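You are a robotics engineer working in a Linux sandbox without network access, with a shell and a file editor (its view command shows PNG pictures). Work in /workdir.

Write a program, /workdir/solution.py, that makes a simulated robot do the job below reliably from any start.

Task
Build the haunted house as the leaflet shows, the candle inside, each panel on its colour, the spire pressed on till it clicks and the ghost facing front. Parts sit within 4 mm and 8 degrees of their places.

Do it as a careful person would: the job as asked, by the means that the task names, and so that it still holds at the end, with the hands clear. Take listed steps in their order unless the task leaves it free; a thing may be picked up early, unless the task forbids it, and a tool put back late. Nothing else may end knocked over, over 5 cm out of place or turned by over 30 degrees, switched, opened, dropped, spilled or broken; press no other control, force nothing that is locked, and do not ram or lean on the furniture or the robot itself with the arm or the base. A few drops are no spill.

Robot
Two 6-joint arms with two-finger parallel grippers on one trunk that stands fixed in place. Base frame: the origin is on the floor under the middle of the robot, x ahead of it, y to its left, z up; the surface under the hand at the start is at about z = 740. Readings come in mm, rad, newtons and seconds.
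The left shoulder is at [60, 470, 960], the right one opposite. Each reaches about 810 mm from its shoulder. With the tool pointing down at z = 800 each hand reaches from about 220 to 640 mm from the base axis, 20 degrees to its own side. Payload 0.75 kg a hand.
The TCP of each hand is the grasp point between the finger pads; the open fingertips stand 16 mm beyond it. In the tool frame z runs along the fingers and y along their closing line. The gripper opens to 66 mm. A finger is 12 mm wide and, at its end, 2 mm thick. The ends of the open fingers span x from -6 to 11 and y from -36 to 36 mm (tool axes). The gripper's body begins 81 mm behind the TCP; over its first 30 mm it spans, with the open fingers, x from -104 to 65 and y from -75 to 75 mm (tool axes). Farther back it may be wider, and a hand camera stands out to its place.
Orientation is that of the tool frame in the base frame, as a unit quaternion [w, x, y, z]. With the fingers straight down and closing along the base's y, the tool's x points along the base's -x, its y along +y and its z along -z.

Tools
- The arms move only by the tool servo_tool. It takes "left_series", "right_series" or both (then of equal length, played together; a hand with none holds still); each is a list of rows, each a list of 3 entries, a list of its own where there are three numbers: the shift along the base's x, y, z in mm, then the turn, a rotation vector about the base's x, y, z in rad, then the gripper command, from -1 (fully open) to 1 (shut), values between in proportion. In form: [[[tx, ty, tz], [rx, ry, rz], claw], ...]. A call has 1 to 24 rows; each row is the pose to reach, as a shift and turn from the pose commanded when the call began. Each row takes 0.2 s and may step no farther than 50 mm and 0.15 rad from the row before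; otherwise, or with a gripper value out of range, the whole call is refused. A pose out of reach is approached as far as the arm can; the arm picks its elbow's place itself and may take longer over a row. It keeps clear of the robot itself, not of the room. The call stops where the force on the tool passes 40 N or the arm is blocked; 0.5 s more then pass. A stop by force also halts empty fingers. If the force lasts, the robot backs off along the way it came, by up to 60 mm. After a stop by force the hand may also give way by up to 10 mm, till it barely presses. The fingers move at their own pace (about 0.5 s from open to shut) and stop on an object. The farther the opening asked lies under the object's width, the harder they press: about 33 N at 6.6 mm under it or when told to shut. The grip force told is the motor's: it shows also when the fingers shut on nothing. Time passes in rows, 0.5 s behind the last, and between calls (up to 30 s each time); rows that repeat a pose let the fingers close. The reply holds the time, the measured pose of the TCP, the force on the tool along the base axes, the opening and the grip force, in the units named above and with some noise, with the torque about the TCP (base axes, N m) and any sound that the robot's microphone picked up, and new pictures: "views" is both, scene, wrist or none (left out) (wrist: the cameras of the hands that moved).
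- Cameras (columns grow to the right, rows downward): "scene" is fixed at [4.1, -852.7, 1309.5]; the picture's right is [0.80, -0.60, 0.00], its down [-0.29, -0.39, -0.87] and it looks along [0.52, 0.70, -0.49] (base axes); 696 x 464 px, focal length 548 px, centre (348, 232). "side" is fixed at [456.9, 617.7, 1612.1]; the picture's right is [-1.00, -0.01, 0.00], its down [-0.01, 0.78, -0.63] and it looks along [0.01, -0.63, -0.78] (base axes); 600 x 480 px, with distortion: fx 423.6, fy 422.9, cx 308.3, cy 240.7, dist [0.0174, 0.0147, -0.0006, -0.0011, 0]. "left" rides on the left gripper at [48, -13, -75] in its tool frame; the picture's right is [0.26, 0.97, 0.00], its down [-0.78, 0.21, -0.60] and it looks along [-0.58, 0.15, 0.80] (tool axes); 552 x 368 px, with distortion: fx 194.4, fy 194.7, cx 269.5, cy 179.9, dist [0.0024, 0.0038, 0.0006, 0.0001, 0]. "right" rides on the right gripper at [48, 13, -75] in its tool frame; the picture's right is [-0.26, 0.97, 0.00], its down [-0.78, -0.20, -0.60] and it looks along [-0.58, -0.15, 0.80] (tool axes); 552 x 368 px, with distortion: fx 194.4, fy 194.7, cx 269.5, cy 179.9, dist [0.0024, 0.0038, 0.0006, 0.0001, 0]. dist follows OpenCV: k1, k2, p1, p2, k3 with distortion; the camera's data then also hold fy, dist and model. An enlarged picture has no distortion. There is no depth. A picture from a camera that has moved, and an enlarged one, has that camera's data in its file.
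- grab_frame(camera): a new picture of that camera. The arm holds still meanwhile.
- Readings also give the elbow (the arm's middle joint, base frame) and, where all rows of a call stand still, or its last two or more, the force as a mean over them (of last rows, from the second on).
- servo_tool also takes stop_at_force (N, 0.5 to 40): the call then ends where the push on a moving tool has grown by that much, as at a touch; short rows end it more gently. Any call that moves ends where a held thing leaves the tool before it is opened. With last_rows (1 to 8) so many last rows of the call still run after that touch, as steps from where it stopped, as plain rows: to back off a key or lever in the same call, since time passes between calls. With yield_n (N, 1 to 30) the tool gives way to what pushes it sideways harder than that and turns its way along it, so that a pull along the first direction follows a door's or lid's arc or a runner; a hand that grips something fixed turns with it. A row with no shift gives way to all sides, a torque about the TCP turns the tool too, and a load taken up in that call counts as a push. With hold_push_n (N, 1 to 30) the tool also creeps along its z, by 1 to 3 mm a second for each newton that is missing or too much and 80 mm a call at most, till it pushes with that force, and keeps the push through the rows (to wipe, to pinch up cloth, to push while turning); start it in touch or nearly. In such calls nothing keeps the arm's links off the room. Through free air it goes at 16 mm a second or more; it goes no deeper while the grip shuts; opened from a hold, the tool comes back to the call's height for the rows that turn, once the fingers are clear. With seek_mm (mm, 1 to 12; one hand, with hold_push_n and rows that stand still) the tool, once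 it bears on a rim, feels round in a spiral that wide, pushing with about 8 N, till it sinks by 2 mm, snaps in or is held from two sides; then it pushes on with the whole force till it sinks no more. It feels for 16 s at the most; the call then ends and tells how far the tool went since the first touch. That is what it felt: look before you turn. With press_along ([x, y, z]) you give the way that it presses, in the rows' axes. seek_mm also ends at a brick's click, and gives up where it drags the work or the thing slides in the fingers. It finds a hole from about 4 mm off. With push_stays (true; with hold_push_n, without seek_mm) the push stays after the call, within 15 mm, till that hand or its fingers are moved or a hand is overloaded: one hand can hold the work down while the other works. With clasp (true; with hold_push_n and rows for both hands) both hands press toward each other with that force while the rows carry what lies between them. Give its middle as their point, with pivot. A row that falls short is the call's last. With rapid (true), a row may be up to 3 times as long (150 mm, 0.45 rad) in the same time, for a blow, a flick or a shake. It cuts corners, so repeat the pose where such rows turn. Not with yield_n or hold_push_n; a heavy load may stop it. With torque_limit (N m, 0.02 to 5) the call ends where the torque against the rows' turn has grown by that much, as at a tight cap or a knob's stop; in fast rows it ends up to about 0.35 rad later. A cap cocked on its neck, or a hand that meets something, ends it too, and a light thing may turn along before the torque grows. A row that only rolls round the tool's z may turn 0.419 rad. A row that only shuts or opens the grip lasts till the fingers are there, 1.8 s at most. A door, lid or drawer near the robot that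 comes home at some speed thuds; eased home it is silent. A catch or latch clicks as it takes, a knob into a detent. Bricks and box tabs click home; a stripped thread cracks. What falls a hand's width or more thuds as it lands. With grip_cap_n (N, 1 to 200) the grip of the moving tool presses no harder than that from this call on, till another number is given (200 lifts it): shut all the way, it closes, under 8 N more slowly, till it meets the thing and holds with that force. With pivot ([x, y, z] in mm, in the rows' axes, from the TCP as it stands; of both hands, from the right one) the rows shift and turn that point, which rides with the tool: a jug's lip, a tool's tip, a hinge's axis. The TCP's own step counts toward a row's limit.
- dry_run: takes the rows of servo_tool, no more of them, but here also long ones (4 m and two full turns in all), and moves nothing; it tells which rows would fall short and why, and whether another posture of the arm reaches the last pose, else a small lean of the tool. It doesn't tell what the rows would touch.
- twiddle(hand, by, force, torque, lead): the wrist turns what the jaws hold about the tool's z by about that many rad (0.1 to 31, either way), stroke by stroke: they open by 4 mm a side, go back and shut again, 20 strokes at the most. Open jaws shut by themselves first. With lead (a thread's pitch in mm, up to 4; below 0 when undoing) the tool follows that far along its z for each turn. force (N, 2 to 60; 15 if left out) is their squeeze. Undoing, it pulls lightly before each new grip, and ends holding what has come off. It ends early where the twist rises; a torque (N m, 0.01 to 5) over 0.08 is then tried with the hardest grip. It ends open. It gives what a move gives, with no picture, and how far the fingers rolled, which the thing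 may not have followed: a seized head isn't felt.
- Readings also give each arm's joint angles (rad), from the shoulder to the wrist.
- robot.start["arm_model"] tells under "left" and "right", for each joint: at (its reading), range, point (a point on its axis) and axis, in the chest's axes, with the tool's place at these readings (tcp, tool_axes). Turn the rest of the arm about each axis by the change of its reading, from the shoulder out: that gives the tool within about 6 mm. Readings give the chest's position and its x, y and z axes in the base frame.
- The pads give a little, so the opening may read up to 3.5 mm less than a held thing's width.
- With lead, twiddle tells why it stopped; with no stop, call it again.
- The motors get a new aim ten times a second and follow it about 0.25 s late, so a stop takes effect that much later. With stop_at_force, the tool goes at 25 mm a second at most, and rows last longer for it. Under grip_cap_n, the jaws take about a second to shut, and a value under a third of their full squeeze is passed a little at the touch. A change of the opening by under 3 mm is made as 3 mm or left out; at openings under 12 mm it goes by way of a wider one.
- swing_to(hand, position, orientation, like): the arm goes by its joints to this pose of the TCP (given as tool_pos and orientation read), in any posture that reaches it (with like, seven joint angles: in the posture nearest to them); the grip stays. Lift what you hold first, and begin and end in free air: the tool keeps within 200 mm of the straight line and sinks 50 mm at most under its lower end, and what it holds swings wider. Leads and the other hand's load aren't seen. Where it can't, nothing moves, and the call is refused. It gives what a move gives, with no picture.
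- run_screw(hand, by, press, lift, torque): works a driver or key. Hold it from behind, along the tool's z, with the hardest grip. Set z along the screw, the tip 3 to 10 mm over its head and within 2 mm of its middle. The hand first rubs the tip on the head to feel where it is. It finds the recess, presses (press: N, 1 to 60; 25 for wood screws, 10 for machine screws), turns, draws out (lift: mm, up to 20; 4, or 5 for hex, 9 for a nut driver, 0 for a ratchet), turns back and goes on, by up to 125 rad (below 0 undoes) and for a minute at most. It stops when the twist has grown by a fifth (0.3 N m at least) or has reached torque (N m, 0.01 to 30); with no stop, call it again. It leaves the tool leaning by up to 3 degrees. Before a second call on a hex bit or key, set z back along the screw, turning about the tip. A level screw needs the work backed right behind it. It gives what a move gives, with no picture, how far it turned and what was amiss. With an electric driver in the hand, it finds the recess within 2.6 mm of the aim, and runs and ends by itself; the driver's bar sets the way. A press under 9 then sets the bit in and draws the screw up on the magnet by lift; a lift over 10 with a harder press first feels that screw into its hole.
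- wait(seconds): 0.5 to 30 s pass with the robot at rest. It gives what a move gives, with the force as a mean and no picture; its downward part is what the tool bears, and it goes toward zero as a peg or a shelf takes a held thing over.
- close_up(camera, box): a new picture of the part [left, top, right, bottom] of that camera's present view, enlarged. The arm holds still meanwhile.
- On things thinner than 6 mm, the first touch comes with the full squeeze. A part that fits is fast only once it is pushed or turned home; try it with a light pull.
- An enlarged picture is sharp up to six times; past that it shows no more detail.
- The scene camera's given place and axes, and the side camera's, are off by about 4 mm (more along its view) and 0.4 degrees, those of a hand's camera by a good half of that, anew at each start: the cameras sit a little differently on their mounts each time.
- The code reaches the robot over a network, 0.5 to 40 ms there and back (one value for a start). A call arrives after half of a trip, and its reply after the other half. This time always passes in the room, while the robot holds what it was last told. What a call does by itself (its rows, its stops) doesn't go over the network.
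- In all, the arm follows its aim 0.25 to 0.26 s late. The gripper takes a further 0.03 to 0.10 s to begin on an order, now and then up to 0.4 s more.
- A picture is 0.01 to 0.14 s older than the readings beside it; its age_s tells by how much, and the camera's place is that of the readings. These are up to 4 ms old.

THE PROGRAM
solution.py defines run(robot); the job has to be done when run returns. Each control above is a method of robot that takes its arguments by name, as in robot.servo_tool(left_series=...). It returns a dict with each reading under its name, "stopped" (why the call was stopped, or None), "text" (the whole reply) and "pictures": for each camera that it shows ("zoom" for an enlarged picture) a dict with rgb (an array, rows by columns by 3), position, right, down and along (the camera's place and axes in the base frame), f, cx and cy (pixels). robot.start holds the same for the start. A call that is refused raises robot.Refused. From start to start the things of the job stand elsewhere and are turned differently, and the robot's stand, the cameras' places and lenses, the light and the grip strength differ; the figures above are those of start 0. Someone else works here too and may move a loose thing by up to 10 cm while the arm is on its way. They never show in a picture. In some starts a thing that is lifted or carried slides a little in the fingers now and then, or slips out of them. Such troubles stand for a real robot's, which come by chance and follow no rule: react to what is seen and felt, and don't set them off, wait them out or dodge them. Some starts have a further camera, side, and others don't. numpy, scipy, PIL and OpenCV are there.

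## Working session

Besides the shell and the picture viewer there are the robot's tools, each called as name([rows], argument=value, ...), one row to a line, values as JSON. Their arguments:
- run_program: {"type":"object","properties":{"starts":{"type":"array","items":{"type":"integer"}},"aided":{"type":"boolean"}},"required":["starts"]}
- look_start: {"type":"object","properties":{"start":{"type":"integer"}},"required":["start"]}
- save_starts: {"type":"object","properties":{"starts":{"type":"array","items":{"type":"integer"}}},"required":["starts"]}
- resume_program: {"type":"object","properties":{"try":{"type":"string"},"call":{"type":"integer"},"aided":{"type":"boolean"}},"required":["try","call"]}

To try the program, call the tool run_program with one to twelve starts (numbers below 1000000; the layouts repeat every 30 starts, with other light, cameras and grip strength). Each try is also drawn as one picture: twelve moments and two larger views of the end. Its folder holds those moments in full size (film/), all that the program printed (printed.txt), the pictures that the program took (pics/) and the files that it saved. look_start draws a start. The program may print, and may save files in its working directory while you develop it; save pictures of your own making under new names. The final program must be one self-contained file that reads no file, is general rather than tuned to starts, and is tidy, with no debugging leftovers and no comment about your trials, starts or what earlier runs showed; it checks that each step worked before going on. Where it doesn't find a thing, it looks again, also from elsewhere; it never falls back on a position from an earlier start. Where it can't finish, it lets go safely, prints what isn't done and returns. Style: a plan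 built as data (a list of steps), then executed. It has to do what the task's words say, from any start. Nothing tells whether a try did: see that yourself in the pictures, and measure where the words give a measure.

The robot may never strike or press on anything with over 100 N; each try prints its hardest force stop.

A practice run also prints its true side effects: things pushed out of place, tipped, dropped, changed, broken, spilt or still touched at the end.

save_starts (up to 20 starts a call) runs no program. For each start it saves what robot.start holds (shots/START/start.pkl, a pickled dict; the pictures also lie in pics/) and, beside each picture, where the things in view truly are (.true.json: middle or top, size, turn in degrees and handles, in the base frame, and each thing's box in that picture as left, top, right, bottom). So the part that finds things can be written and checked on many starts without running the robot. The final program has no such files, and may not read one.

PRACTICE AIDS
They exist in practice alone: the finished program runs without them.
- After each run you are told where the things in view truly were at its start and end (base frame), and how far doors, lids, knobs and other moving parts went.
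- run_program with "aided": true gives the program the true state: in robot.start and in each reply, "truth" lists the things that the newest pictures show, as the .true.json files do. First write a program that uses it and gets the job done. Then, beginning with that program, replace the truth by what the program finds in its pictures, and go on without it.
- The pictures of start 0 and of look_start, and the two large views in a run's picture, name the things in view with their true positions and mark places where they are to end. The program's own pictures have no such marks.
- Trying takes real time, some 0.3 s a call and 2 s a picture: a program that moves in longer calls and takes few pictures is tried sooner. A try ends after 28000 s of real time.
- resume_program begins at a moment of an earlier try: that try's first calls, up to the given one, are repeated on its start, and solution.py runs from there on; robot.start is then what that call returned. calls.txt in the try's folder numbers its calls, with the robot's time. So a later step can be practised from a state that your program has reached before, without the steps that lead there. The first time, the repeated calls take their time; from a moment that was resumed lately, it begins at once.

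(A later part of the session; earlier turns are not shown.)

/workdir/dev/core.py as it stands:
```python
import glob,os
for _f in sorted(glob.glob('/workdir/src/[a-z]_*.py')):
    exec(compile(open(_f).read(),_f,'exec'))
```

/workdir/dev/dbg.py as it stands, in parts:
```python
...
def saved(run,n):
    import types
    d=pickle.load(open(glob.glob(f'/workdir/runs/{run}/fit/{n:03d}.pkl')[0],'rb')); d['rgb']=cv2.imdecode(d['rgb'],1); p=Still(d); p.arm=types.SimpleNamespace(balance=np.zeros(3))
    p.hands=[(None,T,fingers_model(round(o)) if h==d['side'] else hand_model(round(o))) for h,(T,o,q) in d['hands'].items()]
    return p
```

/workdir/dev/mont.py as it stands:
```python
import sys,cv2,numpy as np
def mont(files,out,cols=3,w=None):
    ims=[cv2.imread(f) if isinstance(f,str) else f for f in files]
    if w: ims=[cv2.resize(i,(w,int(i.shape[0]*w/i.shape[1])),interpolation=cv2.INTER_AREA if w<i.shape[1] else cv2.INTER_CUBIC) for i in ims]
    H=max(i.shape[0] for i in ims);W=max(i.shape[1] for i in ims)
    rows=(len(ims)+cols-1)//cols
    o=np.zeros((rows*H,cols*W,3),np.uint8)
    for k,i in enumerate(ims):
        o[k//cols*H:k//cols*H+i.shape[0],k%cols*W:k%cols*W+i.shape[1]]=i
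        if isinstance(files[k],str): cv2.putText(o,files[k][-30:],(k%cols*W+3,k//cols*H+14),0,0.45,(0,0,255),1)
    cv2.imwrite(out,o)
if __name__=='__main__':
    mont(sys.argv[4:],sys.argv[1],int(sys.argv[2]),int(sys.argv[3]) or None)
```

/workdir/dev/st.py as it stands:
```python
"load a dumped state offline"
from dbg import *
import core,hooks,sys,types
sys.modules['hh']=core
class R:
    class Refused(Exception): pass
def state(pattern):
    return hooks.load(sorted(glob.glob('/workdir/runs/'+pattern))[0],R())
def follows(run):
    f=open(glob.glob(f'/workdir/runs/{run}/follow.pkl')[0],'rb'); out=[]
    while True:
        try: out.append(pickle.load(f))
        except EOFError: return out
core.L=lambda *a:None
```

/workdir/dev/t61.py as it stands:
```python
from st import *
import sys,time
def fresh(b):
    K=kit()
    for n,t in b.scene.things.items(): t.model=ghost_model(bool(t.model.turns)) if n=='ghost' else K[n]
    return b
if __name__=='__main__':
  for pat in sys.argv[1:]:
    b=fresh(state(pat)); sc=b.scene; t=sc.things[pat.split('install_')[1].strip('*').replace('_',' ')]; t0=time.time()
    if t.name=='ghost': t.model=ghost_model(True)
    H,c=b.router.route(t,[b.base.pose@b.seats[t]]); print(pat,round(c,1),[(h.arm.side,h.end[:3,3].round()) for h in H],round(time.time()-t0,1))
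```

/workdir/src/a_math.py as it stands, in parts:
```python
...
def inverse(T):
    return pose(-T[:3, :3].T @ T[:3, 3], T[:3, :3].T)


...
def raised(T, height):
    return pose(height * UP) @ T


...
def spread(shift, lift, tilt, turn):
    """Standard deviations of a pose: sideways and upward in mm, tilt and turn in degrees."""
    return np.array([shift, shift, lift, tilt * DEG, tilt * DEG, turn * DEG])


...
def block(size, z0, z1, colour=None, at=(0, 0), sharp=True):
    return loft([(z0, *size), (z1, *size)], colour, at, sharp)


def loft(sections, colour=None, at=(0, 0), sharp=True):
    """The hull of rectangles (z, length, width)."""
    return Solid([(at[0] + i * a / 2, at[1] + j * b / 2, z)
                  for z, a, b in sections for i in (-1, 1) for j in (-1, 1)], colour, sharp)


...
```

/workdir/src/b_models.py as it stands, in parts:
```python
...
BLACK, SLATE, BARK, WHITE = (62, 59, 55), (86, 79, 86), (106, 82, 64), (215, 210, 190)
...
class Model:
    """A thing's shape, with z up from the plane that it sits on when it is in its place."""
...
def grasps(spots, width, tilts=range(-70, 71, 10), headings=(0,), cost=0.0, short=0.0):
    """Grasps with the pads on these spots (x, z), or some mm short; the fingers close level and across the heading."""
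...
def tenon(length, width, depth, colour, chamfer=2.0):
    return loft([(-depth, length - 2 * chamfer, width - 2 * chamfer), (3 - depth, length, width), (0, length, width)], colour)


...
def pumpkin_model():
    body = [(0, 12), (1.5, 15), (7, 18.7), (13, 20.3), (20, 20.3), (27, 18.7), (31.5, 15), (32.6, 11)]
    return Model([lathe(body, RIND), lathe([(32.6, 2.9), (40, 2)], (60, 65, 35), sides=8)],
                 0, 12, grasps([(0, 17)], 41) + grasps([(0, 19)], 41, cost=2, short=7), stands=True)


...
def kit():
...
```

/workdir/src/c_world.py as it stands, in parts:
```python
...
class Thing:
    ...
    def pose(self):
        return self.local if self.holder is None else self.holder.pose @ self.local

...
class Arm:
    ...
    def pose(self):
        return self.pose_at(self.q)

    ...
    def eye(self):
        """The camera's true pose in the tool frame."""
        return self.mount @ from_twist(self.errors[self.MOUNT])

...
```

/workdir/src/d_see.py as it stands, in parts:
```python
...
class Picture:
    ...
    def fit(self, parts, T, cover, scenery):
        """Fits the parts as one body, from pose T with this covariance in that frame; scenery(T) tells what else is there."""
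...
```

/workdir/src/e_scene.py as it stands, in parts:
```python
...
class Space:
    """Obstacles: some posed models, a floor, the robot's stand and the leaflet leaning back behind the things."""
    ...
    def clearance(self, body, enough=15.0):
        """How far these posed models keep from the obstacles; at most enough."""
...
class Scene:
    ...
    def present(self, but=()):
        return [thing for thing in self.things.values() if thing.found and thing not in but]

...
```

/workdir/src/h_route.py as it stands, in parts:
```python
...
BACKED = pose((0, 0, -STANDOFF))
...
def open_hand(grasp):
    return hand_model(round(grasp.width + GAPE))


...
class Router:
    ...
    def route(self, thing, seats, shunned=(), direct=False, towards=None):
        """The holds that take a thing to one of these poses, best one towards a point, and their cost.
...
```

```bash
cd /workdir/dev; cat > t71.py <<'E'
from t61 import *
for f in sorted(glob.glob('/workdir/runs/02[5-7]_*/state/*install_pumpkin.pkl'),key=lambda f:int(f.split('start')[1].split('/')[0])%30):
    o=f.split('/')[3]+' L%d'%(int(f.split('start')[1].split('/')[0])%30)
    b=fresh(state(f.split('runs/')[1])); t=b.scene.things['pumpkin']
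    for short in (7,4,None):
        m=pumpkin_model(); m.grasps=grasps([(0,17)],41)+(grasps([(0,18)],41,cost=2,short=short) if short else [])
        t.model=m
        H,c=b.router.route(t,[b.base.pose@b.seats[t]]); o+='  | %.1f %s'%(c,''.join(h.arm.side[0]+('*' if h.grasp.cost>1.9 else '') for h in H))
    print(o,flush=True)
E
timeout 560 python t71.py
```

```text
025_start91 L1  | 2.8 r*  | 2.9 r  | 2.9 r
025_start92 L2  | 2.9 l  | 2.9 l  | 2.9 l
025_start94 L4  | 9.0 lr*  | 9.2 lr  | 9.2 lr
026_start124 L4  | 9.1 l*r*  | 9.3 l*r  | 9.6 lr
025_start96 L6  | 2.6 r*  | 3.2 r*  | 3.5 r
027_start126 L6  | 2.2 r*  | 2.7 r*  | 3.0 r
025_start97 L7  | 2.9 r*  | 3.0 r  | 3.0 r
027_start127 L7  | 3.0 r*  | 3.3 r  | 3.3 r
025_start98 L8  | 2.2 r*  | 2.7 r*  | 2.8 r
027_start128 L8  | 2.2 r*  | 2.7 r*  | 2.8 r
025_start99 L9  | 10.0 r*l*  | inf l  | inf l
027_start129 L9  | 10.2 r*l*  | inf l  | inf l
027_start130 L10  | 7.9 r*l*  | 8.9 r*l*  | 9.2 rl
025_start100 L10  | 7.9 r*l*  | 9.0 r*l*  | 9.3 rl
027_start131 L11  | 2.3 r*  | 2.7 r*  | 2.8 r
025_start102 L12  | 2.3 r*  | 2.7 r  | 2.7 r
027_start132 L12  | 2.3 r*  | 2.8 r*  | 3.0 r
025_start103 L13  | 3.7 r*  | 3.5 r*  | 3.9 r
027_start133 L13  | 3.4 r  | 3.4 r  | 3.4 r
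027_start134 L14  | 7.1 rl*  | 7.5 rl*  | 7.6 rl
025_start104 L14  | 7.1 rl*  | 7.4 rl*  | 7.6 rl
025_start105 L15  | 2.8 r*  | 3.2 r  | 3.2 r
027_start135 L15  | 2.9 r*  | 3.5 r*  | 4.2 r
026_start106 L16  | 2.4 l*  | 2.9 l*  | 3.0 l
026_start108 L18  | 2.3 l*  | 2.9 l*  | 3.1 l
026_start109 L19  | 2.9 r*  | 3.3 r  | 3.3 r
026_start111 L21  | 3.1 r*  | 3.4 r  | 3.4 r
026_start112 L22  | 5.0 r*  | 5.6 r*  | inf l
026_start113 L23  | 2.5 r*  | 2.9 r*  | 3.0 r
026_start114 L24  | 2.4 r*  | 2.6 r  | 2.6 r
026_start115 L25  | 8.5 rl  | 8.5 rl  | 8.5 rl
026_start117 L27  | 2.3 r*  | 2.6 r*  | 2.6 r
027_start148 L28  | 2.3 l*  | 2.7 r*  | 2.9 l
026_start118 L28  | 2.2 l*  | 2.6 r*  | 2.9 l
026_start119 L29  | 3.6 r*  | 4.1 r  | 4.1 r
```

```bash
cd /workdir; for r in runs/02[5-7]_*; do echo -n "${r:5:12} "; awk '/=====/{f=0} /===== install pumpkin|===== slide base/{f=1} f' $r/log.txt | grep " grip [34][0-9]" | awk '{printf "%s ", $3}'; echo; done | column -c 200; python dev/mont.py /tmp/m.png 2 800 runs/027_start134/fit/{194,195,196,198}.jpg
```

```text
bash: column: command not found
```

View /tmp/m.png

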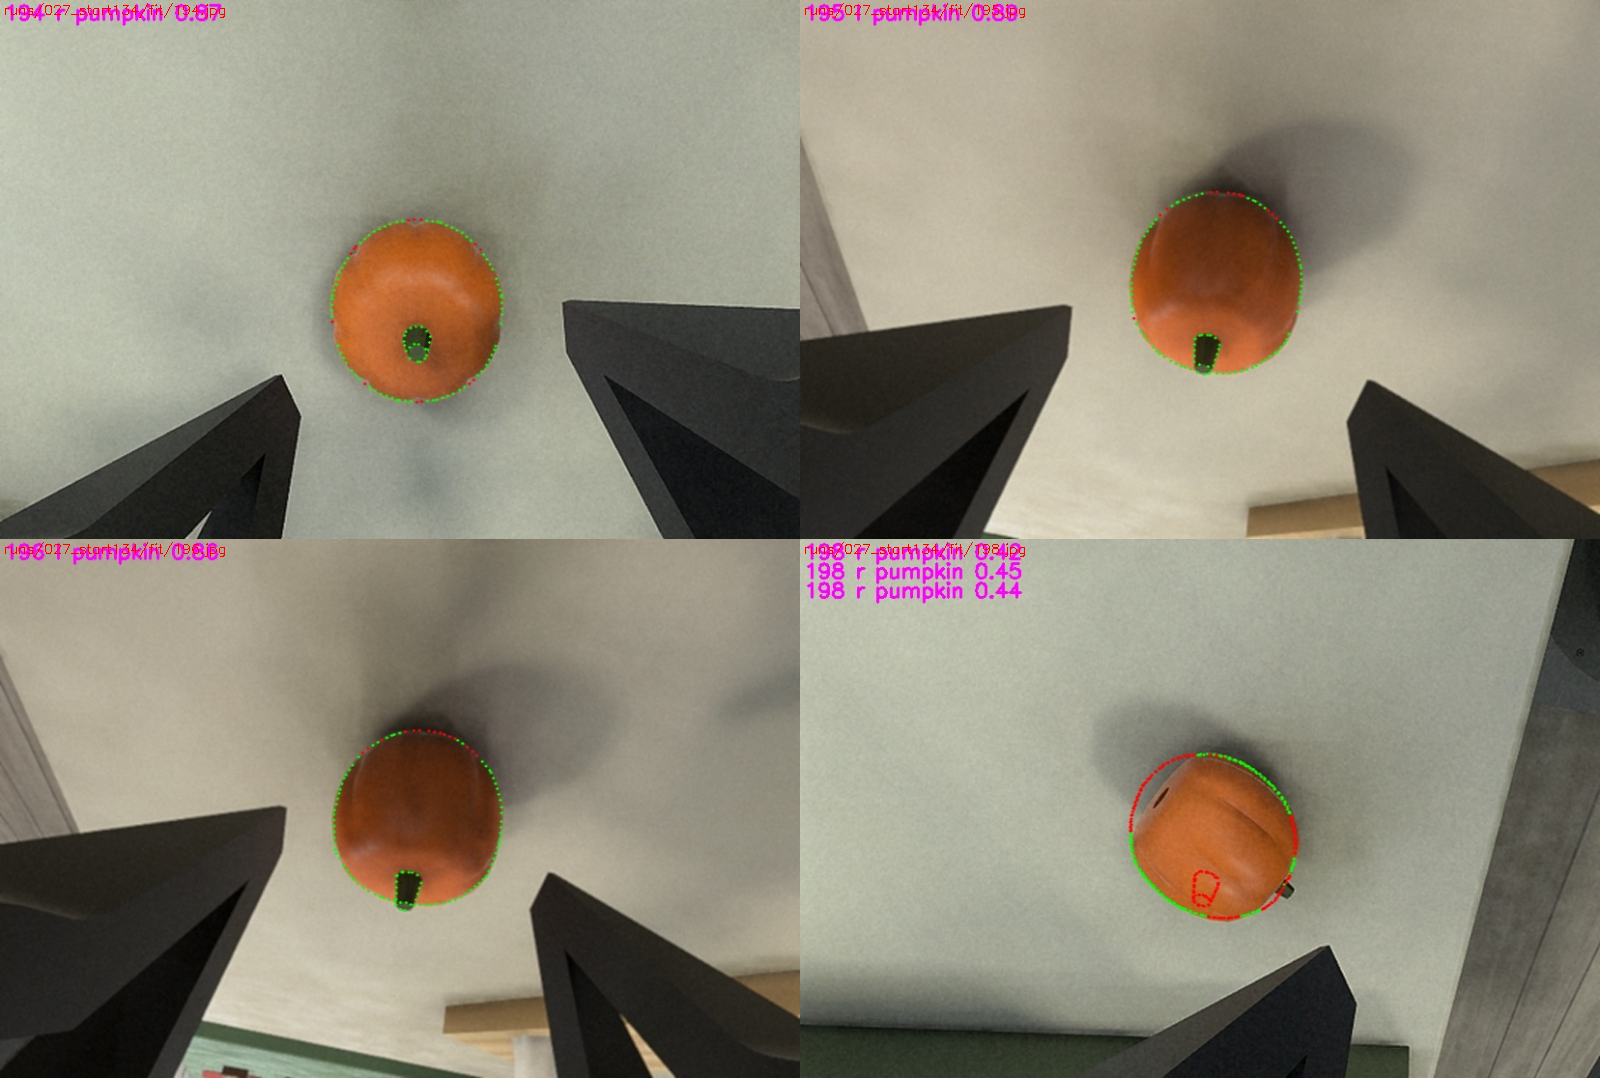

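```bash
cd /workdir; for r in runs/02[5-7]_*; do echo -n "${r:14:3}:"; awk '/=====/{f=0} /===== install pumpkin/{f=1} f' $r/log.txt | grep " grip [34][0-9]" | awk '{printf "%s,", $3}'; echo -n " "; done; echo; awk '/===== slide base/{f=1} f' runs/027_start125/log.txt | grep -v " p[0-9]* . \(base\|post\|panel\)" | cut -c1-130 | head -60
```

```text
100:37.6,37.6, 102:38.1, 103:40.2, 104:37.8,38.5, 105:40.2, 91:37.5, 92:37.8, 94:38.1,39.3, 96:38.1, 97:39.6, 98:38.0, 99:40.2,40.2,40.2,40.2,37.8,37.8,37.8,37.4,39.4,37.4, 106:40.0, 108:39.6, 109:37.4, 111:39.6, 112:40.0, 113:39.4, 114:39.8, 115:40.0,39.6, 117:40.0, 118:37.5, 119:37.7, 124:39.8,40.2, 125: 126:40.0, 127:39.8, 128:37.6, 129:37.6,37.6, 130:37.2,37.5, 131:40.0, 132:37.7, 133:37.7, 134:39.2,38.1,38.6, 135:37.4, 148:37.1, 
 211 ===== slide base 124 cpu 22
 231 tow [-125.    46.1    0.     0.    -0.     1.1] 227.75784049610382
 240 route pumpkin 1.4 [('left', array([486., 152., 772.]))]
 257   p45 l pumpkin sh 0.85 n 99 su 0 [-0.3  0.2  0.3 -0.   0.   0.5]
 257   p45 l pumpkin sh 0.85 n 99 su 0 [-0.3  0.2  0.4 -0.   0.   0.8]
 257   p45 l pumpkin sh 0.82 n 96 su 0 [-0.3  0.2  0.4 -0.   0.   1.5]
 259   p46 l pumpkin sh 0.85 n 99 su 0 [-0.5  0.3 -0.3  0.   0.   0.1]
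 259   p46 l pumpkin sh 0.85 n 99 su 0 [-0.5  0.3 -0.3  0.   0.   0.1]
 259   p46 l pumpkin sh 0.85 n 99 su 0 [-0.5  0.3 -0.3  0.   0.1  0.6]
 260   p47 l pumpkin sh 0.84 n 101 su 0 [-0.2 -0.2 -0.   0.  -0.   0. ]
 260   p47 l pumpkin sh 0.84 n 101 su 0 [-0.2 -0.2 -0.   0.   0.   0.1]
 260   p47 l pumpkin sh 0.84 n 101 su 0 [-0.2 -0.2 -0.   0.   0.   0.1]
 263 reach miss [0.4 0.9 0.5] [ 0.3  0.2 -0.2]
 264 grip 40.5 [0.5 0.  0.5 0.  0.3 0. ]
 267 lifted [ 0.5  0.1 29.6] [-0.2  0.  -2.4]
 267   p48 l pumpkin sh 0.86 n 73 su 0 [ 0.5 -0.1  0.3 -0.2 -0.   0.1]
 280   p49 r pumpkin sh 0.96 n 53 su 0 [ 0.9 -0.4  0.1 -0.5 -0.5 -0.3]
 282   p50 l pumpkin sh 0.88 n 77 su 1 [-0.3  0.3 -0.1  0.2  0.2  0.1]
 283 miss 16 [  1.5  -0.3 -14.9] [ 0.1 -0.1 -0.1]
 285   p51 r pumpkin sh 0.90 n 47 su 0 [ 0.5 -0.3  0.2 -0.6 -0.6 -0.2]
 286   p52 l pumpkin sh 0.87 n 67 su 0 [-0.3  0.3  0.   0.5  0.4  0.1]
 286 miss 10 [ 0.8 -0.1 -9.6] [0.2 0.1 0.4]
 287 miss 6 [ 0.7 -0.3 -5.4] [-0.1 -0.2 -0.1]
 288 miss 3 [ 0.   0.1 -3.3] [-0.  -0.   0.3]
 289    at 0 left [-0.  -0.   0.3] [1.5 0.2 3.6]
 289   p53 r pumpkin sh 0.76 n 34 su 0 [ 0.2  0.   0.2 -0.2 -0.2 -0.1]
 289   p53 r pumpkin sh 0.91 n 42 su 1 [ 1.4 -1.1  0.4 -4.4 -5.3 -0.1]
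 289 is down [ 1.4 -1.2  0.7 -4.5 -5.4 -0.1]
 293 miss 16 [  0.2  -0.2 -15.2] [-0.  -0.  -0.1]
 294   p54 r pumpkin sh 0.93 n 42 su 0 [-0.1  0.1 -0.   0.3  0.2  0.2]
 295   p55 l pumpkin sh 0.75 n 61 su 1 [-0.4  0.2 -0.1  0.4  0.2  0.1]
 295 TROUBLE the pumpkin has slid in the fingers
 303 tow [-125.    46.1    0.     0.    -0.     1.1] 227.2040003041174
 317   p56 r candle sh 0.99 n 68 su 0 [ 0.  -0.   0.   0.   0.1 -0.1]
 319   p57 r candle sh 0.91 n 52 su 0 [-0.1 -0.  -0.  -0.1  0.  -0.1]
 321   p58 r candle sh 0.77 n 52 su 0 [-0.1 -0.1 -0.1 -0.1  0.1 -0.1]
 321   p58 r candle sh 0.77 n 52 su 0 [-0.2 -0.1 -0.1 -0.1  0.1 -0.1]
 321   p58 r candle sh 0.77 n 52 su 0 [-0.2 -0.1 -0.  -0.1  0.1 -0.1]
 324 reach miss [-0.2  1.1  0. ] [-0.   0.   0.2]
 326 grip 36.0 [-0.2  0.   0.  -0.   0.  -0. ]
 333 towed [-124.8   46.8   -0. ] [-122.6   46.1    0. ] 1.0377116317766137 [ 7.9  3.1 -1.7]
 354 tow [0. 0. 0. 0. 0. 0.] 0.0
 354 ===== install post 1 180 cpu 45
 354 route post 1 0.6 [('right', array([403., 136., 772.]))]
 381 reach miss [ 1.2 -0.4 -0. ] [-0.1 -0.  -0. ]
 384 grip 19.0 [ 1.2 -0.  -0.   0.   0.  -0. ]
 388 lifted [ 0.3  0.3 30. ] [-0.4  0.2 -2.6]
 419 miss 16 [  0.4   1.6 -10.2] [ 0.5 -0.3  0.1]
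 422 miss 10 [-0.   1.2 -8.9] [ 0.3 -0.3  0.3]
 425 miss 6 [ 1.5  1.4 -0.7] [ 0.5 -0.4  0.1]
 427 miss 3 [ 0.3  1.8 -0.2] [ 0.4 -0.4 -0. ]
 432 miss 16 [  0.    0.2 -14.9] [ 0.1 -0.4  0.1]
 436 miss 10 [ 0.   0.3 -8.5] [ 0.  -0.4  0.1]
 438 miss 6 [ 0.2  0.1 -4.3] [ 0.1 -0.1  0.3]
 440 miss 3 [-0.8 -2.1 -3.7] [-0.3 -0.   0. ]
 446 miss 16 [  1.   -0.8 -15.6] [-0.2 -0.1 -0. ]
 450 miss 10 [-0.4  2.5 -7.2] [ 0.2 -0.2 -0.3]
 452 miss 6 [ 0.7  2.1 -2.6] [ 0.3 -0.2 -0.1]
 454 miss 3 [ 0.4  0.4 -3.2] [-0.  -0.2  0.1]
 458    at 0 left [-0.1  0.2  0.3] [0.3 0.8 3.4]
```

```bash
cd /workdir/dev; cat > t72.py <<'E'
from t61 import *
for r in ('027_start126','027_start134','027_start135','027_start148','026_start112','027_start129'):
    b=fresh(state(r+'/state/*install_pumpkin.pkl')); sc=b.scene; t=sc.things['pumpkin']
    for short in (0,7):
        m=pumpkin_model(); m.grasps=grasps([(0,17)],41,short=short); t.model=m
        H,c=b.router.route(t,[b.base.pose@b.seats[t]]); h=H[-1]
        if not np.isfinite(c): print(r,short,'none'); continue
        T=h.end@h.grasp.pose; Lc=inverse(b.base.pose)@T; o=[]
        for nm,S in (('at',T),('up',raised(T,34)),('back',T@BACKED)):
            best=min((Space([(p.pose,p.model)],0).clearance([(S,Model([s]))],30),p.name,k) for p in sc.present([t]) for k,s in enumerate(open_hand(h.grasp).solids))
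            o.append((nm,round(float(best[0]),1),best[1],best[2]))
        print(r,short,round(c,1),'z',Lc[:3,2],'y',Lc[:3,1],o)
E
timeout 560 python t72.py
```

```text
027_start126 0 3.0 z [ 0.25  0.43 -0.87] y [-0.87  0.5   0.  ] [('at', 5.3, 'base', 0), ('up', 6.4, 'roof', 1), ('back', 12.1, 'base', 3)]
027_start126 7 0.3 z [ 0.06  0.34 -0.94] y [-0.98  0.17  0.  ] [('at', 10.7, 'roof', 4), ('up', 11.0, 'roof', 1), ('back', 23.3, 'roof', 1)]
027_start134 0 7.6 z [ 0.25  0.43 -0.87] y [-0.87  0.5  -0.  ] [('at', 5.3, 'base', 0), ('up', 5.7, 'roof', 1), ('back', 16.9, 'roof', 1)]
027_start134 7 3.8 z [ 0.06  0.34 -0.94] y [-0.98  0.17  0.  ] [('at', 10.4, 'roof', 4), ('up', 10.4, 'roof', 1), ('back', 22.5, 'roof', 1)]
027_start135 0 4.2 z [ 0.59  0.49 -0.64] y [-0.64  0.77 -0.  ] [('at', 5.0, 'post 1', 1), ('up', 4.7, 'roof', 1), ('back', 13.3, 'roof', 1)]
027_start135 7 1.0 z [ 0.49  0.41 -0.77] y [-0.64  0.77 -0.  ] [('at', 9.3, 'base', 0), ('up', 8.8, 'roof', 1), ('back', 16.1, 'roof', 1)]
027_start148 0 2.9 z [ 0.06  0.34 -0.94] y [-0.98  0.17  0.  ] [('at', 4.8, 'base', 1), ('up', 6.0, 'roof', 1), ('back', 13.6, 'base', 3)]
027_start148 7 0.4 z [ 0.06  0.34 -0.94] y [-0.98  0.17  0.  ] [('at', 10.9, 'base', 1), ('up', 11.7, 'roof', 1), ('back', 13.6, 'base', 3)]
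026_start112 0 none
026_start112 7 3.1 z [ 0.72  0.26 -0.64] y [-0.34  0.94 -0.  ] [('at', 4.1, 'post 1', 1), ('up', 4.2, 'post 1', 1), ('back', 17.5, 'roof', 1)]
027_start129 0 none
027_start129 7 6.6 z [-0.09  0.49 -0.87] y [-0.98 -0.17 -0.  ] [('at', 9.9, 'base', 1), ('up', 14.7, 'roof', 0), ('back', 28.7, 'roof', 0)]
```

```bash
cd /workdir; grep -n "ghost" runs/027_start135/log.txt | cut -c1-150 | head -50; grep -n "tow" runs/027_start135/log.txt
```

```text
51: 162   p31 r ghost sh 0.97 n 53 su 0 [-0.6 -0.4  0.2 -0.2  0.1  0. ]
52: 163   p31 r ghost sh 0.99 n 50 su 0 [ 0.1 -0.3  0.1 -0.3 -0.1  0.1]
53: 168   p32 r ghost sh 1.00 n 52 su 0 [-0.3 -0.3  0.1  0.6  0.3  0.2]
54: 169   p32 r ghost sh 1.00 n 116 su 1 [ 0.4 -0.1  0.  -0.1 -0.7  2.2]
55: 169 search ghost True
778:1338 ===== install ghost 629 cpu 70
779:1343 route ghost 6.5 [('right', array([531., -30., 752.])), ('left', array([418., 113., 772.]))]
781:1358   p197 r ghost sh 0.98 n 98 su 1 [ 0.3  0.1 -0.2 -0.2  0.3  0.2]
783:1360   p198 r ghost sh 0.95 n 93 su 0 [-0.  -0.2 -0.2 -0.2  0.1 -0.1]
785:1362   p199 r ghost sh 0.93 n 90 su 0 [-0.1 -0.3 -0.2 -0.   0.1 -0. ]
789:1369   p200 r ghost sh 0.82 n 47 su 0 [-0.2 -0.6  0.3 -0.3  0.2 -0. ]
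790:1369   p200 r ghost sh 0.82 n 47 su 0 [-0.2 -0.6  0.3 -0.1  0.2 -0.1]
791:1369   p200 r ghost sh 0.71 n 42 su 0 [-0.3 -1.2  0.  -1.8  0.8  0.5]
792:1384   p201 l ghost sh 0.87 n 95 su 0 [ 0.2 -0.5 -0.  -1.2  0.6  0.1]
793:1385   p202 r ghost sh 0.80 n 59 su 0 [ 0.1  0.4 -0.3  0.5  0.1 -0. ]
795:1388   p203 l ghost sh 0.83 n 90 su 0 [-0.1 -0.6 -0.3 -0.6  0.2 -0. ]
796:1388   p203 l ghost sh 0.82 n 88 su 0 [-0.  -0.7 -0.3 -0.9  0.1 -0.1]
797:1388   p203 l ghost sh 0.83 n 90 su 0 [-0.1 -0.5 -0.2 -1.   0.1  0.3]
798:1389   p204 r ghost sh 0.85 n 60 su 0 [ 0.3  0.5 -0.1  0.5 -0.  -0. ]
803:1393   p205 l ghost sh 0.81 n 83 su 0 [ 0.3 -0.  -0.3 -0.4  0.  -0.1]
804:1393   p205 l ghost sh 0.82 n 80 su 0 [ 0.4 -0.1 -0.2 -0.8 -0.2  0.1]
805:1393   p205 l ghost sh 0.82 n 83 su 0 [ 0.4 -0.1 -0.1 -1.  -0.2 -0.2]
807:1399   p206 l ghost sh 0.74 n 97 su 0 [-0.  -0.6  0.3 -0.6 -0.2 -0.1]
808:1399   p206 l ghost sh 0.73 n 99 su 0 [-0.1 -0.4  0.7 -1.4 -0.4  0.4]
809:1399   p206 l ghost sh 0.80 n 101 su 0 [-0.1 -0.2  1.1 -2.2 -0.7  1.1]
810:1400   p207 r ghost sh 0.89 n 100 su 1 [ 0.3 -0.1  0.1  0.7  0.3 -0. ]
811:1400 route ghost 1.3 [('left', array([418., 114., 772.]))]
812:1408   p208 l ghost sh 0.80 n 77 su 0 [-0.1 -0.3 -0.2 -0.2  0.1  0.1]
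813:1408   p208 l ghost sh 0.81 n 78 su 0 [-0.1 -0.4 -0.3 -0.2  0.1  0.2]
814:1408   p208 l ghost sh 0.81 n 78 su 0 [-0.1 -0.4 -0.3 -0.2  0.1  0.5]
815:1410   p209 l ghost sh 0.00 n 1 su 0 [ 0.4  0.2 -0.1 -0.   0.   0. ]
816:1410   p209 l ghost sh 0.00 n 0 su 0 [ 0.2  0.  -0.  -0.   0.  -0. ]
817:1410   p209 l ghost sh 0.11 n 12 su 8 [-22.7   2.9  -0.2  -0.   -0.1   0.4]
818:1410 TROUBLE the ghost is not where it was
819:1420   p210 r ghost sh 0.09 n 8 su 8 [ 3.8  0.4  0.2  0.  -0.1 -0.1]
820:1420   p210 r ghost sh 0.21 n 14 su 2 [ 4.7 -1.9 -0.2  0.   0.   0.3]
821:1420   p210 r ghost sh 0.12 n 22 su 6 [-0.6 19.   0.3  0.   0.1  0.1]
822:1420   p210 r ghost sh 0.84 n 62 su 0 [ 0.8 -1.7 -0.1 -0.  -0.   0.6]
823:1420   p210 r ghost sh 0.49 n 32 su 1 [-1.3  5.1  0.1  0.1 -0.  -0.9]
824:1420   p210 r ghost sh 0.16 n 16 su 1 [ 0.7 -3.3 -0.2  0.3 -0.3  0.4]
825:1420   p210 r ghost sh 0.85 n 66 su 0 [-0.1 -0.   0.  -0.1 -0.1  0.1]
826:1420 route ghost inf [('left', array([418., 114., 772.]))]
827:1434 route ghost inf [('left', array([313., 122., 784.]))]
828:1434 TROUBLE there is no way to move the ghost
829:1435 route ghost inf [('left', array([418., 114., 772.]))]
830:1448 route ghost inf [('left', array([313., 122., 784.]))]
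831:1448 TROUBLE there is no way to move the ghost
832:1448 route ghost inf [('left', array([418., 114., 772.]))]
833:1460 route ghost inf [('left', array([313., 122., 784.]))]
834:1460 TROUBLE there is no way to move the ghost
88: 229 tow [-93.6  15.3   0.    0.    0.   -0.5] 16.87300722597022
97: 251 towed [-93.6  15.6   0. ] [-91.2  13.8   0. ] -0.4743817930465837 [ 8.3  3.8 -0.1]
99: 266 tow [0. 0. 0. 0. 0. 0.] 0.0
265: 670 tow [0. 0. 0. 0. 0. 0.] 0.0
```

View /workdir/runs/027_start135/film.png

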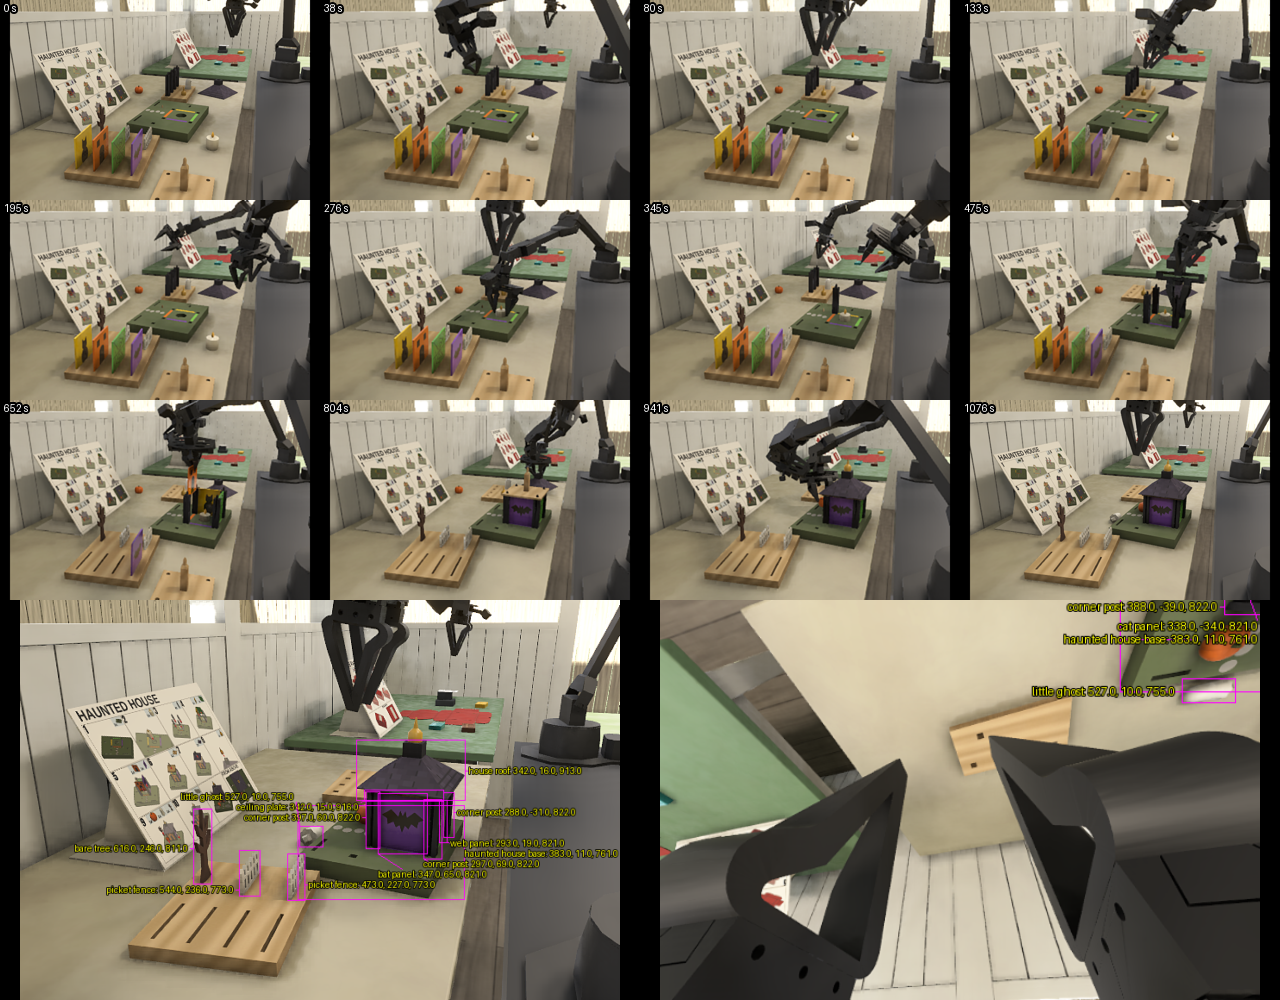

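```bash
cd /workdir; python dev/mont.py /tmp/m.png 2 800 runs/027_start135/fit/{206,208,209,210}.jpg; sed -n 799,812p runs/027_start135/log.txt | cut -c1-140; tail -30 runs/027_start135/calls.txt | cut -c1-200 | head -24
```

```text
1389 miss 10 [-1.   0.9 -7.8] [ 0.2 -0.4  0.1]
1390 miss 6 [-0.4 -1.3 -7.4] [0.  0.1 0. ]
1391 miss 3 [-0.6  0.8 -3.7] [-0.  -0.2  0.2]
1392    at 0 left [-0.1 -1.   0.3] [-3.2 -2.7  3.1]
1393   p205 l ghost sh 0.81 n 83 su 0 [ 0.3 -0.  -0.3 -0.4  0.  -0.1]
1393   p205 l ghost sh 0.82 n 80 su 0 [ 0.4 -0.1 -0.2 -0.8 -0.2  0.1]
1393   p205 l ghost sh 0.82 n 83 su 0 [ 0.4 -0.1 -0.1 -1.  -0.2 -0.2]
1393 is down [ 0.  -1.   0.2 -0.4  0.2 -0.2]
1399   p206 l ghost sh 0.74 n 97 su 0 [-0.  -0.6  0.3 -0.6 -0.2 -0.1]
1399   p206 l ghost sh 0.73 n 99 su 0 [-0.1 -0.4  0.7 -1.4 -0.4  0.4]
1399   p206 l ghost sh 0.80 n 101 su 0 [-0.1 -0.2  1.1 -2.2 -0.7  1.1]
1400   p207 r ghost sh 0.89 n 100 su 1 [ 0.3 -0.1  0.1  0.7  0.3 -0. ]
1400 route ghost 1.3 [('left', array([418., 114., 772.]))]
1408   p208 l ghost sh 0.80 n 77 su 0 [-0.1 -0.3 -0.2 -0.2  0.1  0.1]
648 1000.2 s close_up
649 1000.3 s close_up
650 1001.7 s servo_tool
651 1003.2 s servo_tool
652 1003.2 s close_up
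653 1003.3 s close_up
654 1004.5 s servo_tool
655 1005.8 s servo_tool
656 1006.9 s servo_tool
657 1006.9 s close_up
658 1008.0 s servo_tool
659 1009.5 s servo_tool
660 1011.4 s servo_tool
661 1011.4 s close_up
662 1011.6 s close_up
663 1016.8 s servo_tool
664 1018.1 s servo_tool
665 1019.2 s servo_tool
666 1022.6 s servo_tool
667 1022.6 s close_up
668 1024.7 s servo_tool
669 1024.7 s close_up
670 1029.5 s servo_tool
671 1032.2 s servo_tool
```

View /tmp/m.png

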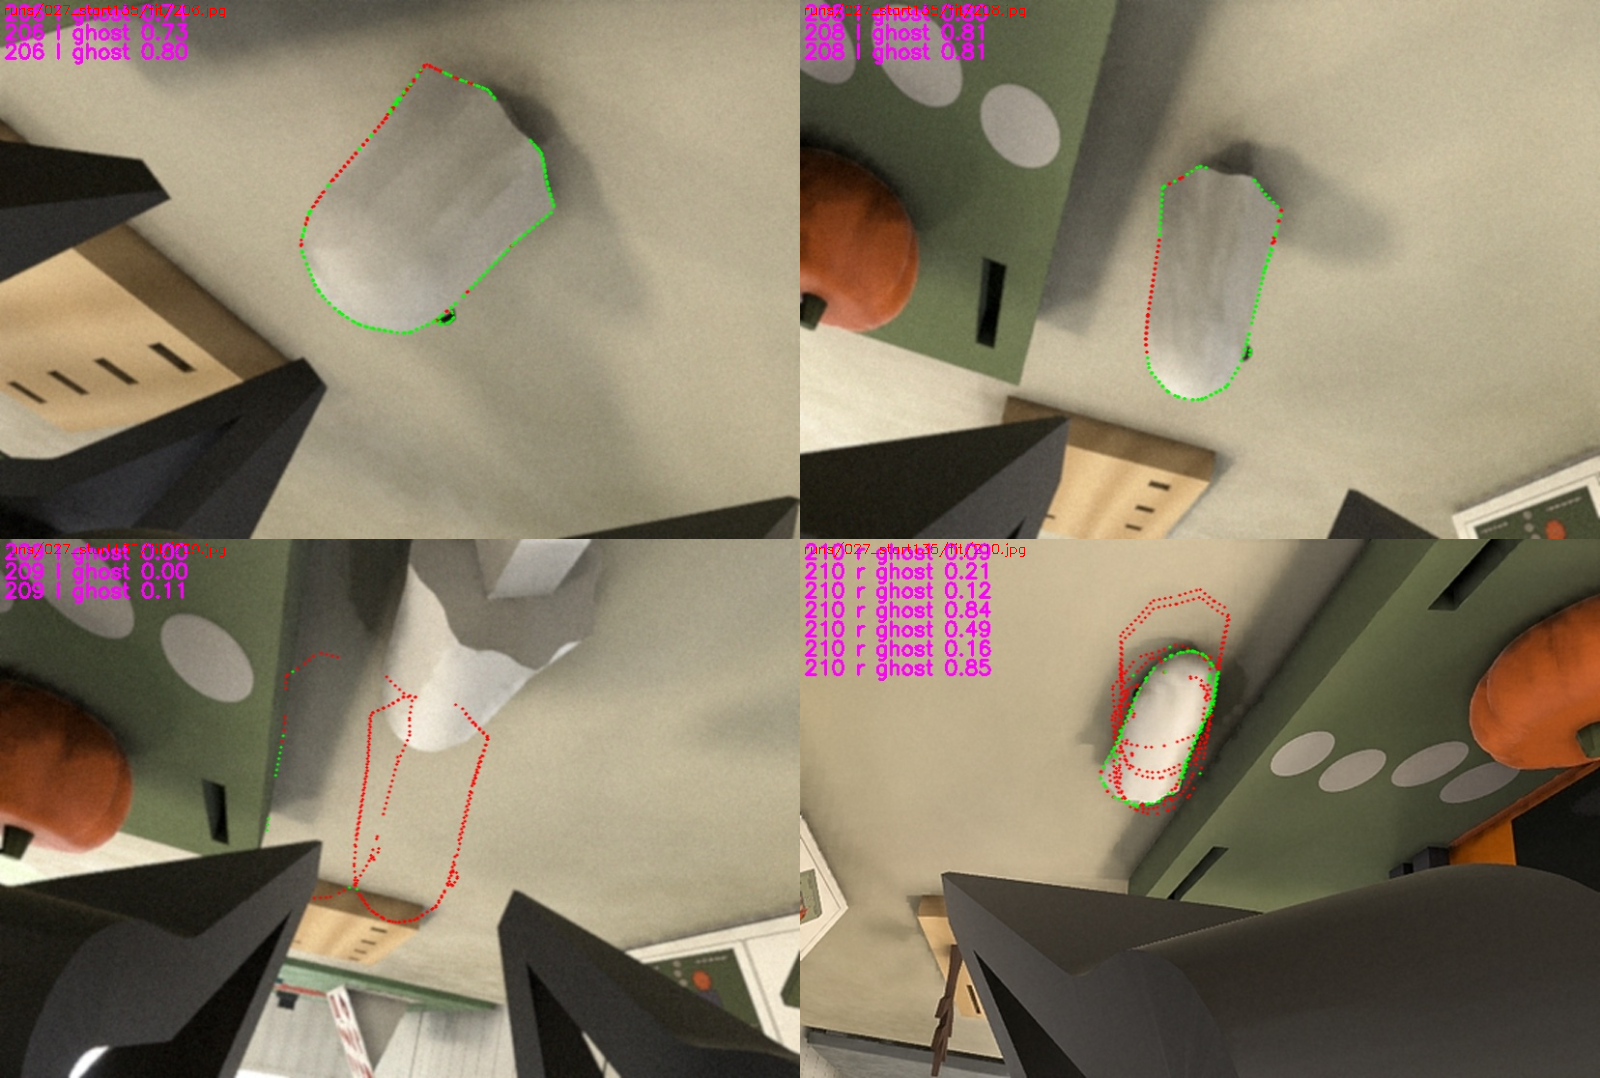

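```bash
cd /workdir; for s in 130 132; do grep -B9 -A6 "TROUBLE the orange" runs/027_start$s/log.txt | cut -c1-130; echo; done; awk '/===== install tree/{f=1} /===== install fence 1/{f=0} f' runs/027_start130/log.txt | grep -v " p[0-9]* " | cut -c1-130 | grep -v "miss 1[06]\|miss 6" | head -70
```

```text
 962   p125 l base sh 0.93 n 278 su 1 [-0.6  0.5 -0.3 -0.   0.   0. ]
 962   p125 l green panel sh 0.99 n 75 su 0 [-0.  -0.   0.4 -0.1 -0.1 -0.1]
 962 PLACED green panel [-0.1 -0.4 -0.5 -0.   0.1  0.1]
 962 ===== install orange panel 385 cpu 54
 962 route orange panel 0.2 [('left', array([418.,  47., 772.]))]
 971   p126 l panel rack sh 0.89 n 339 su 0 [-0.1  0.5  0.3  0.  -0.1  0.1]
 971   p126 l orange panel sh 0.27 n 26 su 3 [ 0.4  0.1  0.   0.1 -3.2 -1.4]
 971   p126 l orange panel sh 0.02 n 1 su 1 [-1.5 -0.2  0.   0.2 -1.5  0.2]
 971   p126 l orange panel sh 0.23 n 24 su 1 [ 0.1  1.7 -0.  -0.5 -2.6  0.2]
 971 TROUBLE the orange panel is not where it was
 979   p127 l panel rack sh 0.89 n 333 su 0 [-0.3  0.4 -0.   0.   0.1 -0.1]
 984   p128 l orange panel sh 0.83 n 62 su 6 [ 1.3 -0.4  0.3  1.2 -6.7  0. ]
 984   p128 l orange panel sh 0.84 n 64 su 1 [ 1.6 -0.2  0.   1.2 -6.9  0. ]
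 984   p128 l orange panel sh 0.59 n 43 su 0 [ 1.8  1.6 -1.  -3.3 -5.8 -0.7]
 984 route orange panel 0.3 [('left', array([418.,  47., 772.]))]
 988   p129 l panel rack sh 0.99 n 288 su 1 [ 0.1 -0.5 -0.5  0.1  0.   0. ]

1001   p132 l base sh 1.00 n 141 su 0 [ 0.3  0.1 -0.1  0.1 -0.  -0. ]
1001   p132 l green panel sh 0.96 n 56 su 0 [ 0.2  0.1 -0.   0.2  0.1  0.2]
1001 PLACED green panel [-0.6 -0.1 -0.1 -0.1  0.  -0.3]
1001 ===== install orange panel 424 cpu 59
1002 route orange panel 0.1 [('left', array([375.,  44., 772.]))]
1006   p133 l panel rack sh 0.88 n 332 su 1 [ 0.1  0.7  0.4 -0.  -0.   0.1]
1006   p133 l orange panel sh 0.45 n 46 su 2 [ 0.5  0.2  0.   0.3 -2.7 -0.7]
1007   p133 l orange panel sh 0.59 n 30 su 1 [-2.1 -0.3  0.   0.3 -2.3  0. ]
1007   p133 l orange panel sh 0.27 n 26 su 1 [-0.8  0.9  0.   0.3 -3.3 -3.1]
1007 TROUBLE the orange panel is not where it was
1012   p134 l panel rack sh 0.91 n 348 su 1 [ 0.  -0.4  0.6 -0.1 -0.  -0. ]
1018   p135 l orange panel sh 1.00 n 75 su 4 [ 0.9 -0.9 -0.   0.9 -6.  -0.1]
1019 route orange panel 0.3 [('left', array([375.,  44., 772.]))]
1024   p136 l panel rack sh 0.97 n 286 su 0 [ 0.2 -0.3 -0.  -0.   0.  -0. ]
1024   p136 l orange panel sh 0.90 n 73 su 0 [ 0.1 -0.2  0.1  0.2 -0.1  0.1]
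1027   p137 l panel rack sh 0.98 n 285 su 0 [-0.1 -0.   0.1  0.   0.   0. ]

1533 ===== install tree 690 cpu 83
1533 route tree 8.7 [('left', array([ 300.,   97., 1021.])), ('right', array([507., -33., 772.]))]
1544 reach miss [0.7 0.2 0.3] [0.1 0.  0.1]
1546 grip 5.0 [ 0.7  0.   0.3 -0.   0.1 -0. ]
1548 lifted [ 0.6 -0.2 31.8] [ 1.4 -0.9 -2.7]
1583 reach miss [ 1.  -0.8  1. ] [-0.2 -0.  -0.1]
1585 grip 12.2 [ 1.  -0.   1.   0.   0.1  0. ]
1627 miss 3 [ 0.2 -0.4 -3.9] [-0.3  0.1 -0.3]
1630    at 0 left [ 1.7  3.  12.7] [-4.4 -3.4  8.3]
1633    at 0 left [ 1.8  3.1 12.6] [-1.8 -1.3 13.7]
1637    at 0 left [ 2.1  3.1 12.5] [-1.7 -0.5 16.7]
1651 miss 3 [-0.6 -1.4 -5. ] [-0.2  0.3 -0.3]
1659 miss 3 [-0.7 -1.4 -4.8] [-0.4  0.3 -0.1]
1667 miss 3 [-0.3 -1.  -4.3] [-0.3  0.2 -0.1]
1670    at 0 left [ 2.4  3.  12.5] [-3.8 -2.7  8.9]
1673    at 0 left [ 2.4  3.  12.6] [-1.5 -0.1 13.5]
1677    at 0 left [ 2.8  3.1 12.5] [ 0.3  1.  16.8]
1694 miss 3 [-0.2 -1.  -4.4] [-0.3 -0.1 -0.1]
1697    at 0 left [ 2.2  3.5 12.5] [-3.9 -4.2  7.4]
1702    at 0 left [ 2.1  3.5 12.6] [-1.2  1.1 13.9]
1706    at 0 left [ 2.5  3.4 12.6] [-1.4 -0.6 16.4]
1712 TROUBLE the tree does not go in
1712 route tree 2.4 [('right', array([507., -33., 772.]))]
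1734 miss 3 [-1.3 -0.4 -5.3] [-0.1  0.3 -0. ]
1742 miss 3 [-0.3 -1.2 -4.4] [-0.2  0.4 -0.4]
1746    at 0 left [ 2.2  3.  12.5] [-4.3 -3.3  8.9]
1749    at 0 left [ 2.5  2.9 12.5] [-2.2 -0.6 12.2]
1753    at 0 left [ 2.7  3.  12.6] [-1.3  0.4 17.2]
1768 miss 3 [-0.7 -1.3 -5.9] [-0.3  0.3 -0. ]
1773    at 0 left [ 2.3  2.8 12.7] [-4.1 -2.2  8.5]
1777    at 0 left [ 2.3  2.7 12.8] [-0.7 -0.6 14.6]
1781    at 0 left [ 2.6  2.8 12.7] [-1.7  0.5 16.4]
1797 miss 3 [-1.1 -0.7 -5.4] [-0.4  0.4 -0.2]
1802    at 0 left [ 2.   2.9 12.2] [-4.  -3.3  8.9]
1809    at 0 left [ 2.   2.8 12.2] [-1.1  0.  13.1]
1814    at 0 left [ 2.3  2.9 12.2] [-1.4  0.5 15.5]
1831 miss 3 [-1.2 -0.6 -5.5] [-0.1  0.2 -0.1]
1835    at 0 left [ 3.   2.2 12.4] [-4.4 -2.7  7.1]
1839    at 0 left [ 3.3  2.2 12.5] [-0.5 -0.6 12.3]
1843    at 0 left [ 3.3  2.5 12.5] [-0.5 -1.6 17.4]
1854 TROUBLE the tree does not go in
1854 route tree 2.0 [('right', array([506., -33., 772.]))]
1874 miss 3 [-0.5 -1.3 -3.9] [-0.3  0.3 -0.3]
1883 miss 3 [ 0.4 -0.7 -4.7] [-0.3  0.1 -0.2]
1886    at 0 left [ 2.2  3.5 12.2] [-4.7 -2.9  7.4]
1889    at 0 left [ 2.4  3.4 12.3] [-1.1  0.4 12.9]
1893    at 0 left [ 2.5  3.4 12.3] [-1.4  0.2 16.3]
1908 miss 3 [-0.7 -0.3 -5.4] [ 0.2  0.3 -0.2]
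1911    at 0 left [ 2.2  1.3 10.7] [-4.7 -3.4  6.9]
1916    at 0 left [ 0.1  0.2 -0.4] [1.2 0.8 6.2]
1917 is down [-0.2 -0.1 -1.1 -1.7  0.7  0. ]
1925 PLACED tree [ 0.  -0.1  0.4 -0.3  0.2  0. ]
```

```bash
cd /workdir; cp -r src src_bak6; cd dev; cat > t73.py <<'E'
from dbg import *
import core; core.L=lambda *a:None
K=kit()
def fence(sh,top,w=8.2,r0=4.5,r1=20.5,r2=25.5,pitch=14.05,L=80,th=5.8):
    solids = [block((L, 6), 0, r0, WHITE), block((L, 6), r1, r2, WHITE), tenon(56, 6, 13, WHITE, 1.5)]
    solids += [loft([(0, w, th), (sh, w, th), (top, 0.4, th)], WHITE, (x, 0)) for x in (np.arange(6) - 2.5) * pitch]
    return Model(solids,2)
pics=[('027_start128',n,'fence 1') for n in (221,223,226,228,235,236)]+[('027_start148',243,'fence 1'),('027_start128',251,'fence 2'),('027_start131',263,'fence 1'),('027_start131',321,'fence 2')]
P=[(saved(r,n),nm) for r,n,nm in pics]
def score(m):
    o=[]
    for p,nm in P:
        others=[(k,T,K[k]) for k,T in p.d['things'].items() if k!=nm]+p.hands
        f=p.fit([(np.eye(4),m)],p.d['things'][nm],np.diag(spread(1.5,1.5,1,1)**2),lambda T:others); o.append(f.share)
    return np.array(o)
for a in [dict(sh=33.7,top=40),dict(sh=33,top=39),dict(sh=33,top=40),dict(sh=32,top=39),dict(sh=32,top=38),dict(sh=34,top=39),dict(sh=33,top=39,w=8),dict(sh=33,top=39,r0=5),dict(sh=33,top=39,r0=4),dict(sh=33,top=39,r1=20,r2=25),dict(sh=33,top=39,r1=21,r2=26),dict(sh=33,top=39,L=78),dict(sh=33,top=39,pitch=14.4),dict(sh=33,top=39,th=5)]:
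    s=score(fence(**a)); print(a,s,round(s.mean(),3),flush=True)
E
timeout 560 python t73.py; grep -n "slipped\|STOP" ../runs/027_start125/log.txt | cut -c1-200
```

```text
{'sh': 33.7, 'top': 40} [0.97 0.89 0.92 0.96 0.83 0.99 0.76 0.76 0.7  0.89] 0.867
{'sh': 33, 'top': 39} [0.99 0.94 0.93 0.98 0.87 0.99 0.67 0.74 0.67 0.71] 0.85
{'sh': 33, 'top': 40} [0.98 0.93 0.93 0.97 0.81 0.99 0.71 0.8  0.65 0.86] 0.864
{'sh': 32, 'top': 39} [0.98 0.94 0.92 0.98 0.87 0.99 0.66 0.65 0.7  0.69] 0.837
{'sh': 32, 'top': 38} [0.98 0.9  0.9  0.98 0.87 0.99 0.54 0.67 0.64 0.76] 0.823
{'sh': 34, 'top': 39} [0.98 0.9  0.92 0.97 0.83 0.99 0.71 0.77 0.73 0.86] 0.866
{'sh': 33, 'top': 39, 'w': 8} [0.99 0.97 0.94 0.98 0.85 0.99 0.7  0.61 0.71 0.69] 0.843
{'sh': 33, 'top': 39, 'r0': 5} [0.99 0.95 0.96 0.98 0.86 0.99 0.73 0.68 0.72 0.89] 0.876
{'sh': 33, 'top': 39, 'r0': 4} [0.99 0.92 0.9  0.97 0.83 0.99 0.74 0.8  0.74 0.71] 0.859
{'sh': 33, 'top': 39, 'r1': 20, 'r2': 25} [0.94 0.94 0.94 0.95 0.86 0.99 0.71 0.56 0.69 0.67] 0.825
{'sh': 33, 'top': 39, 'r1': 21, 'r2': 26} [0.98 0.92 0.92 0.97 0.87 0.99 0.67 0.75 0.67 0.91] 0.865
{'sh': 33, 'top': 39, 'L': 78} [0.95 0.88 0.91 0.93 0.8  0.99 0.65 0.63 0.58 0.65] 0.797
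{'sh': 33, 'top': 39, 'pitch': 14.4} [0.91 0.82 0.81 0.88 0.67 0.99 0.67 0.83 0.67 0.84] 0.809
{'sh': 33, 'top': 39, 'th': 5} [0.99 0.96 0.93 0.99 0.9  0.98 0.66 0.61 0.66 0.68] 0.835
314: 952 TROUBLE the pumpkin slipped out
```

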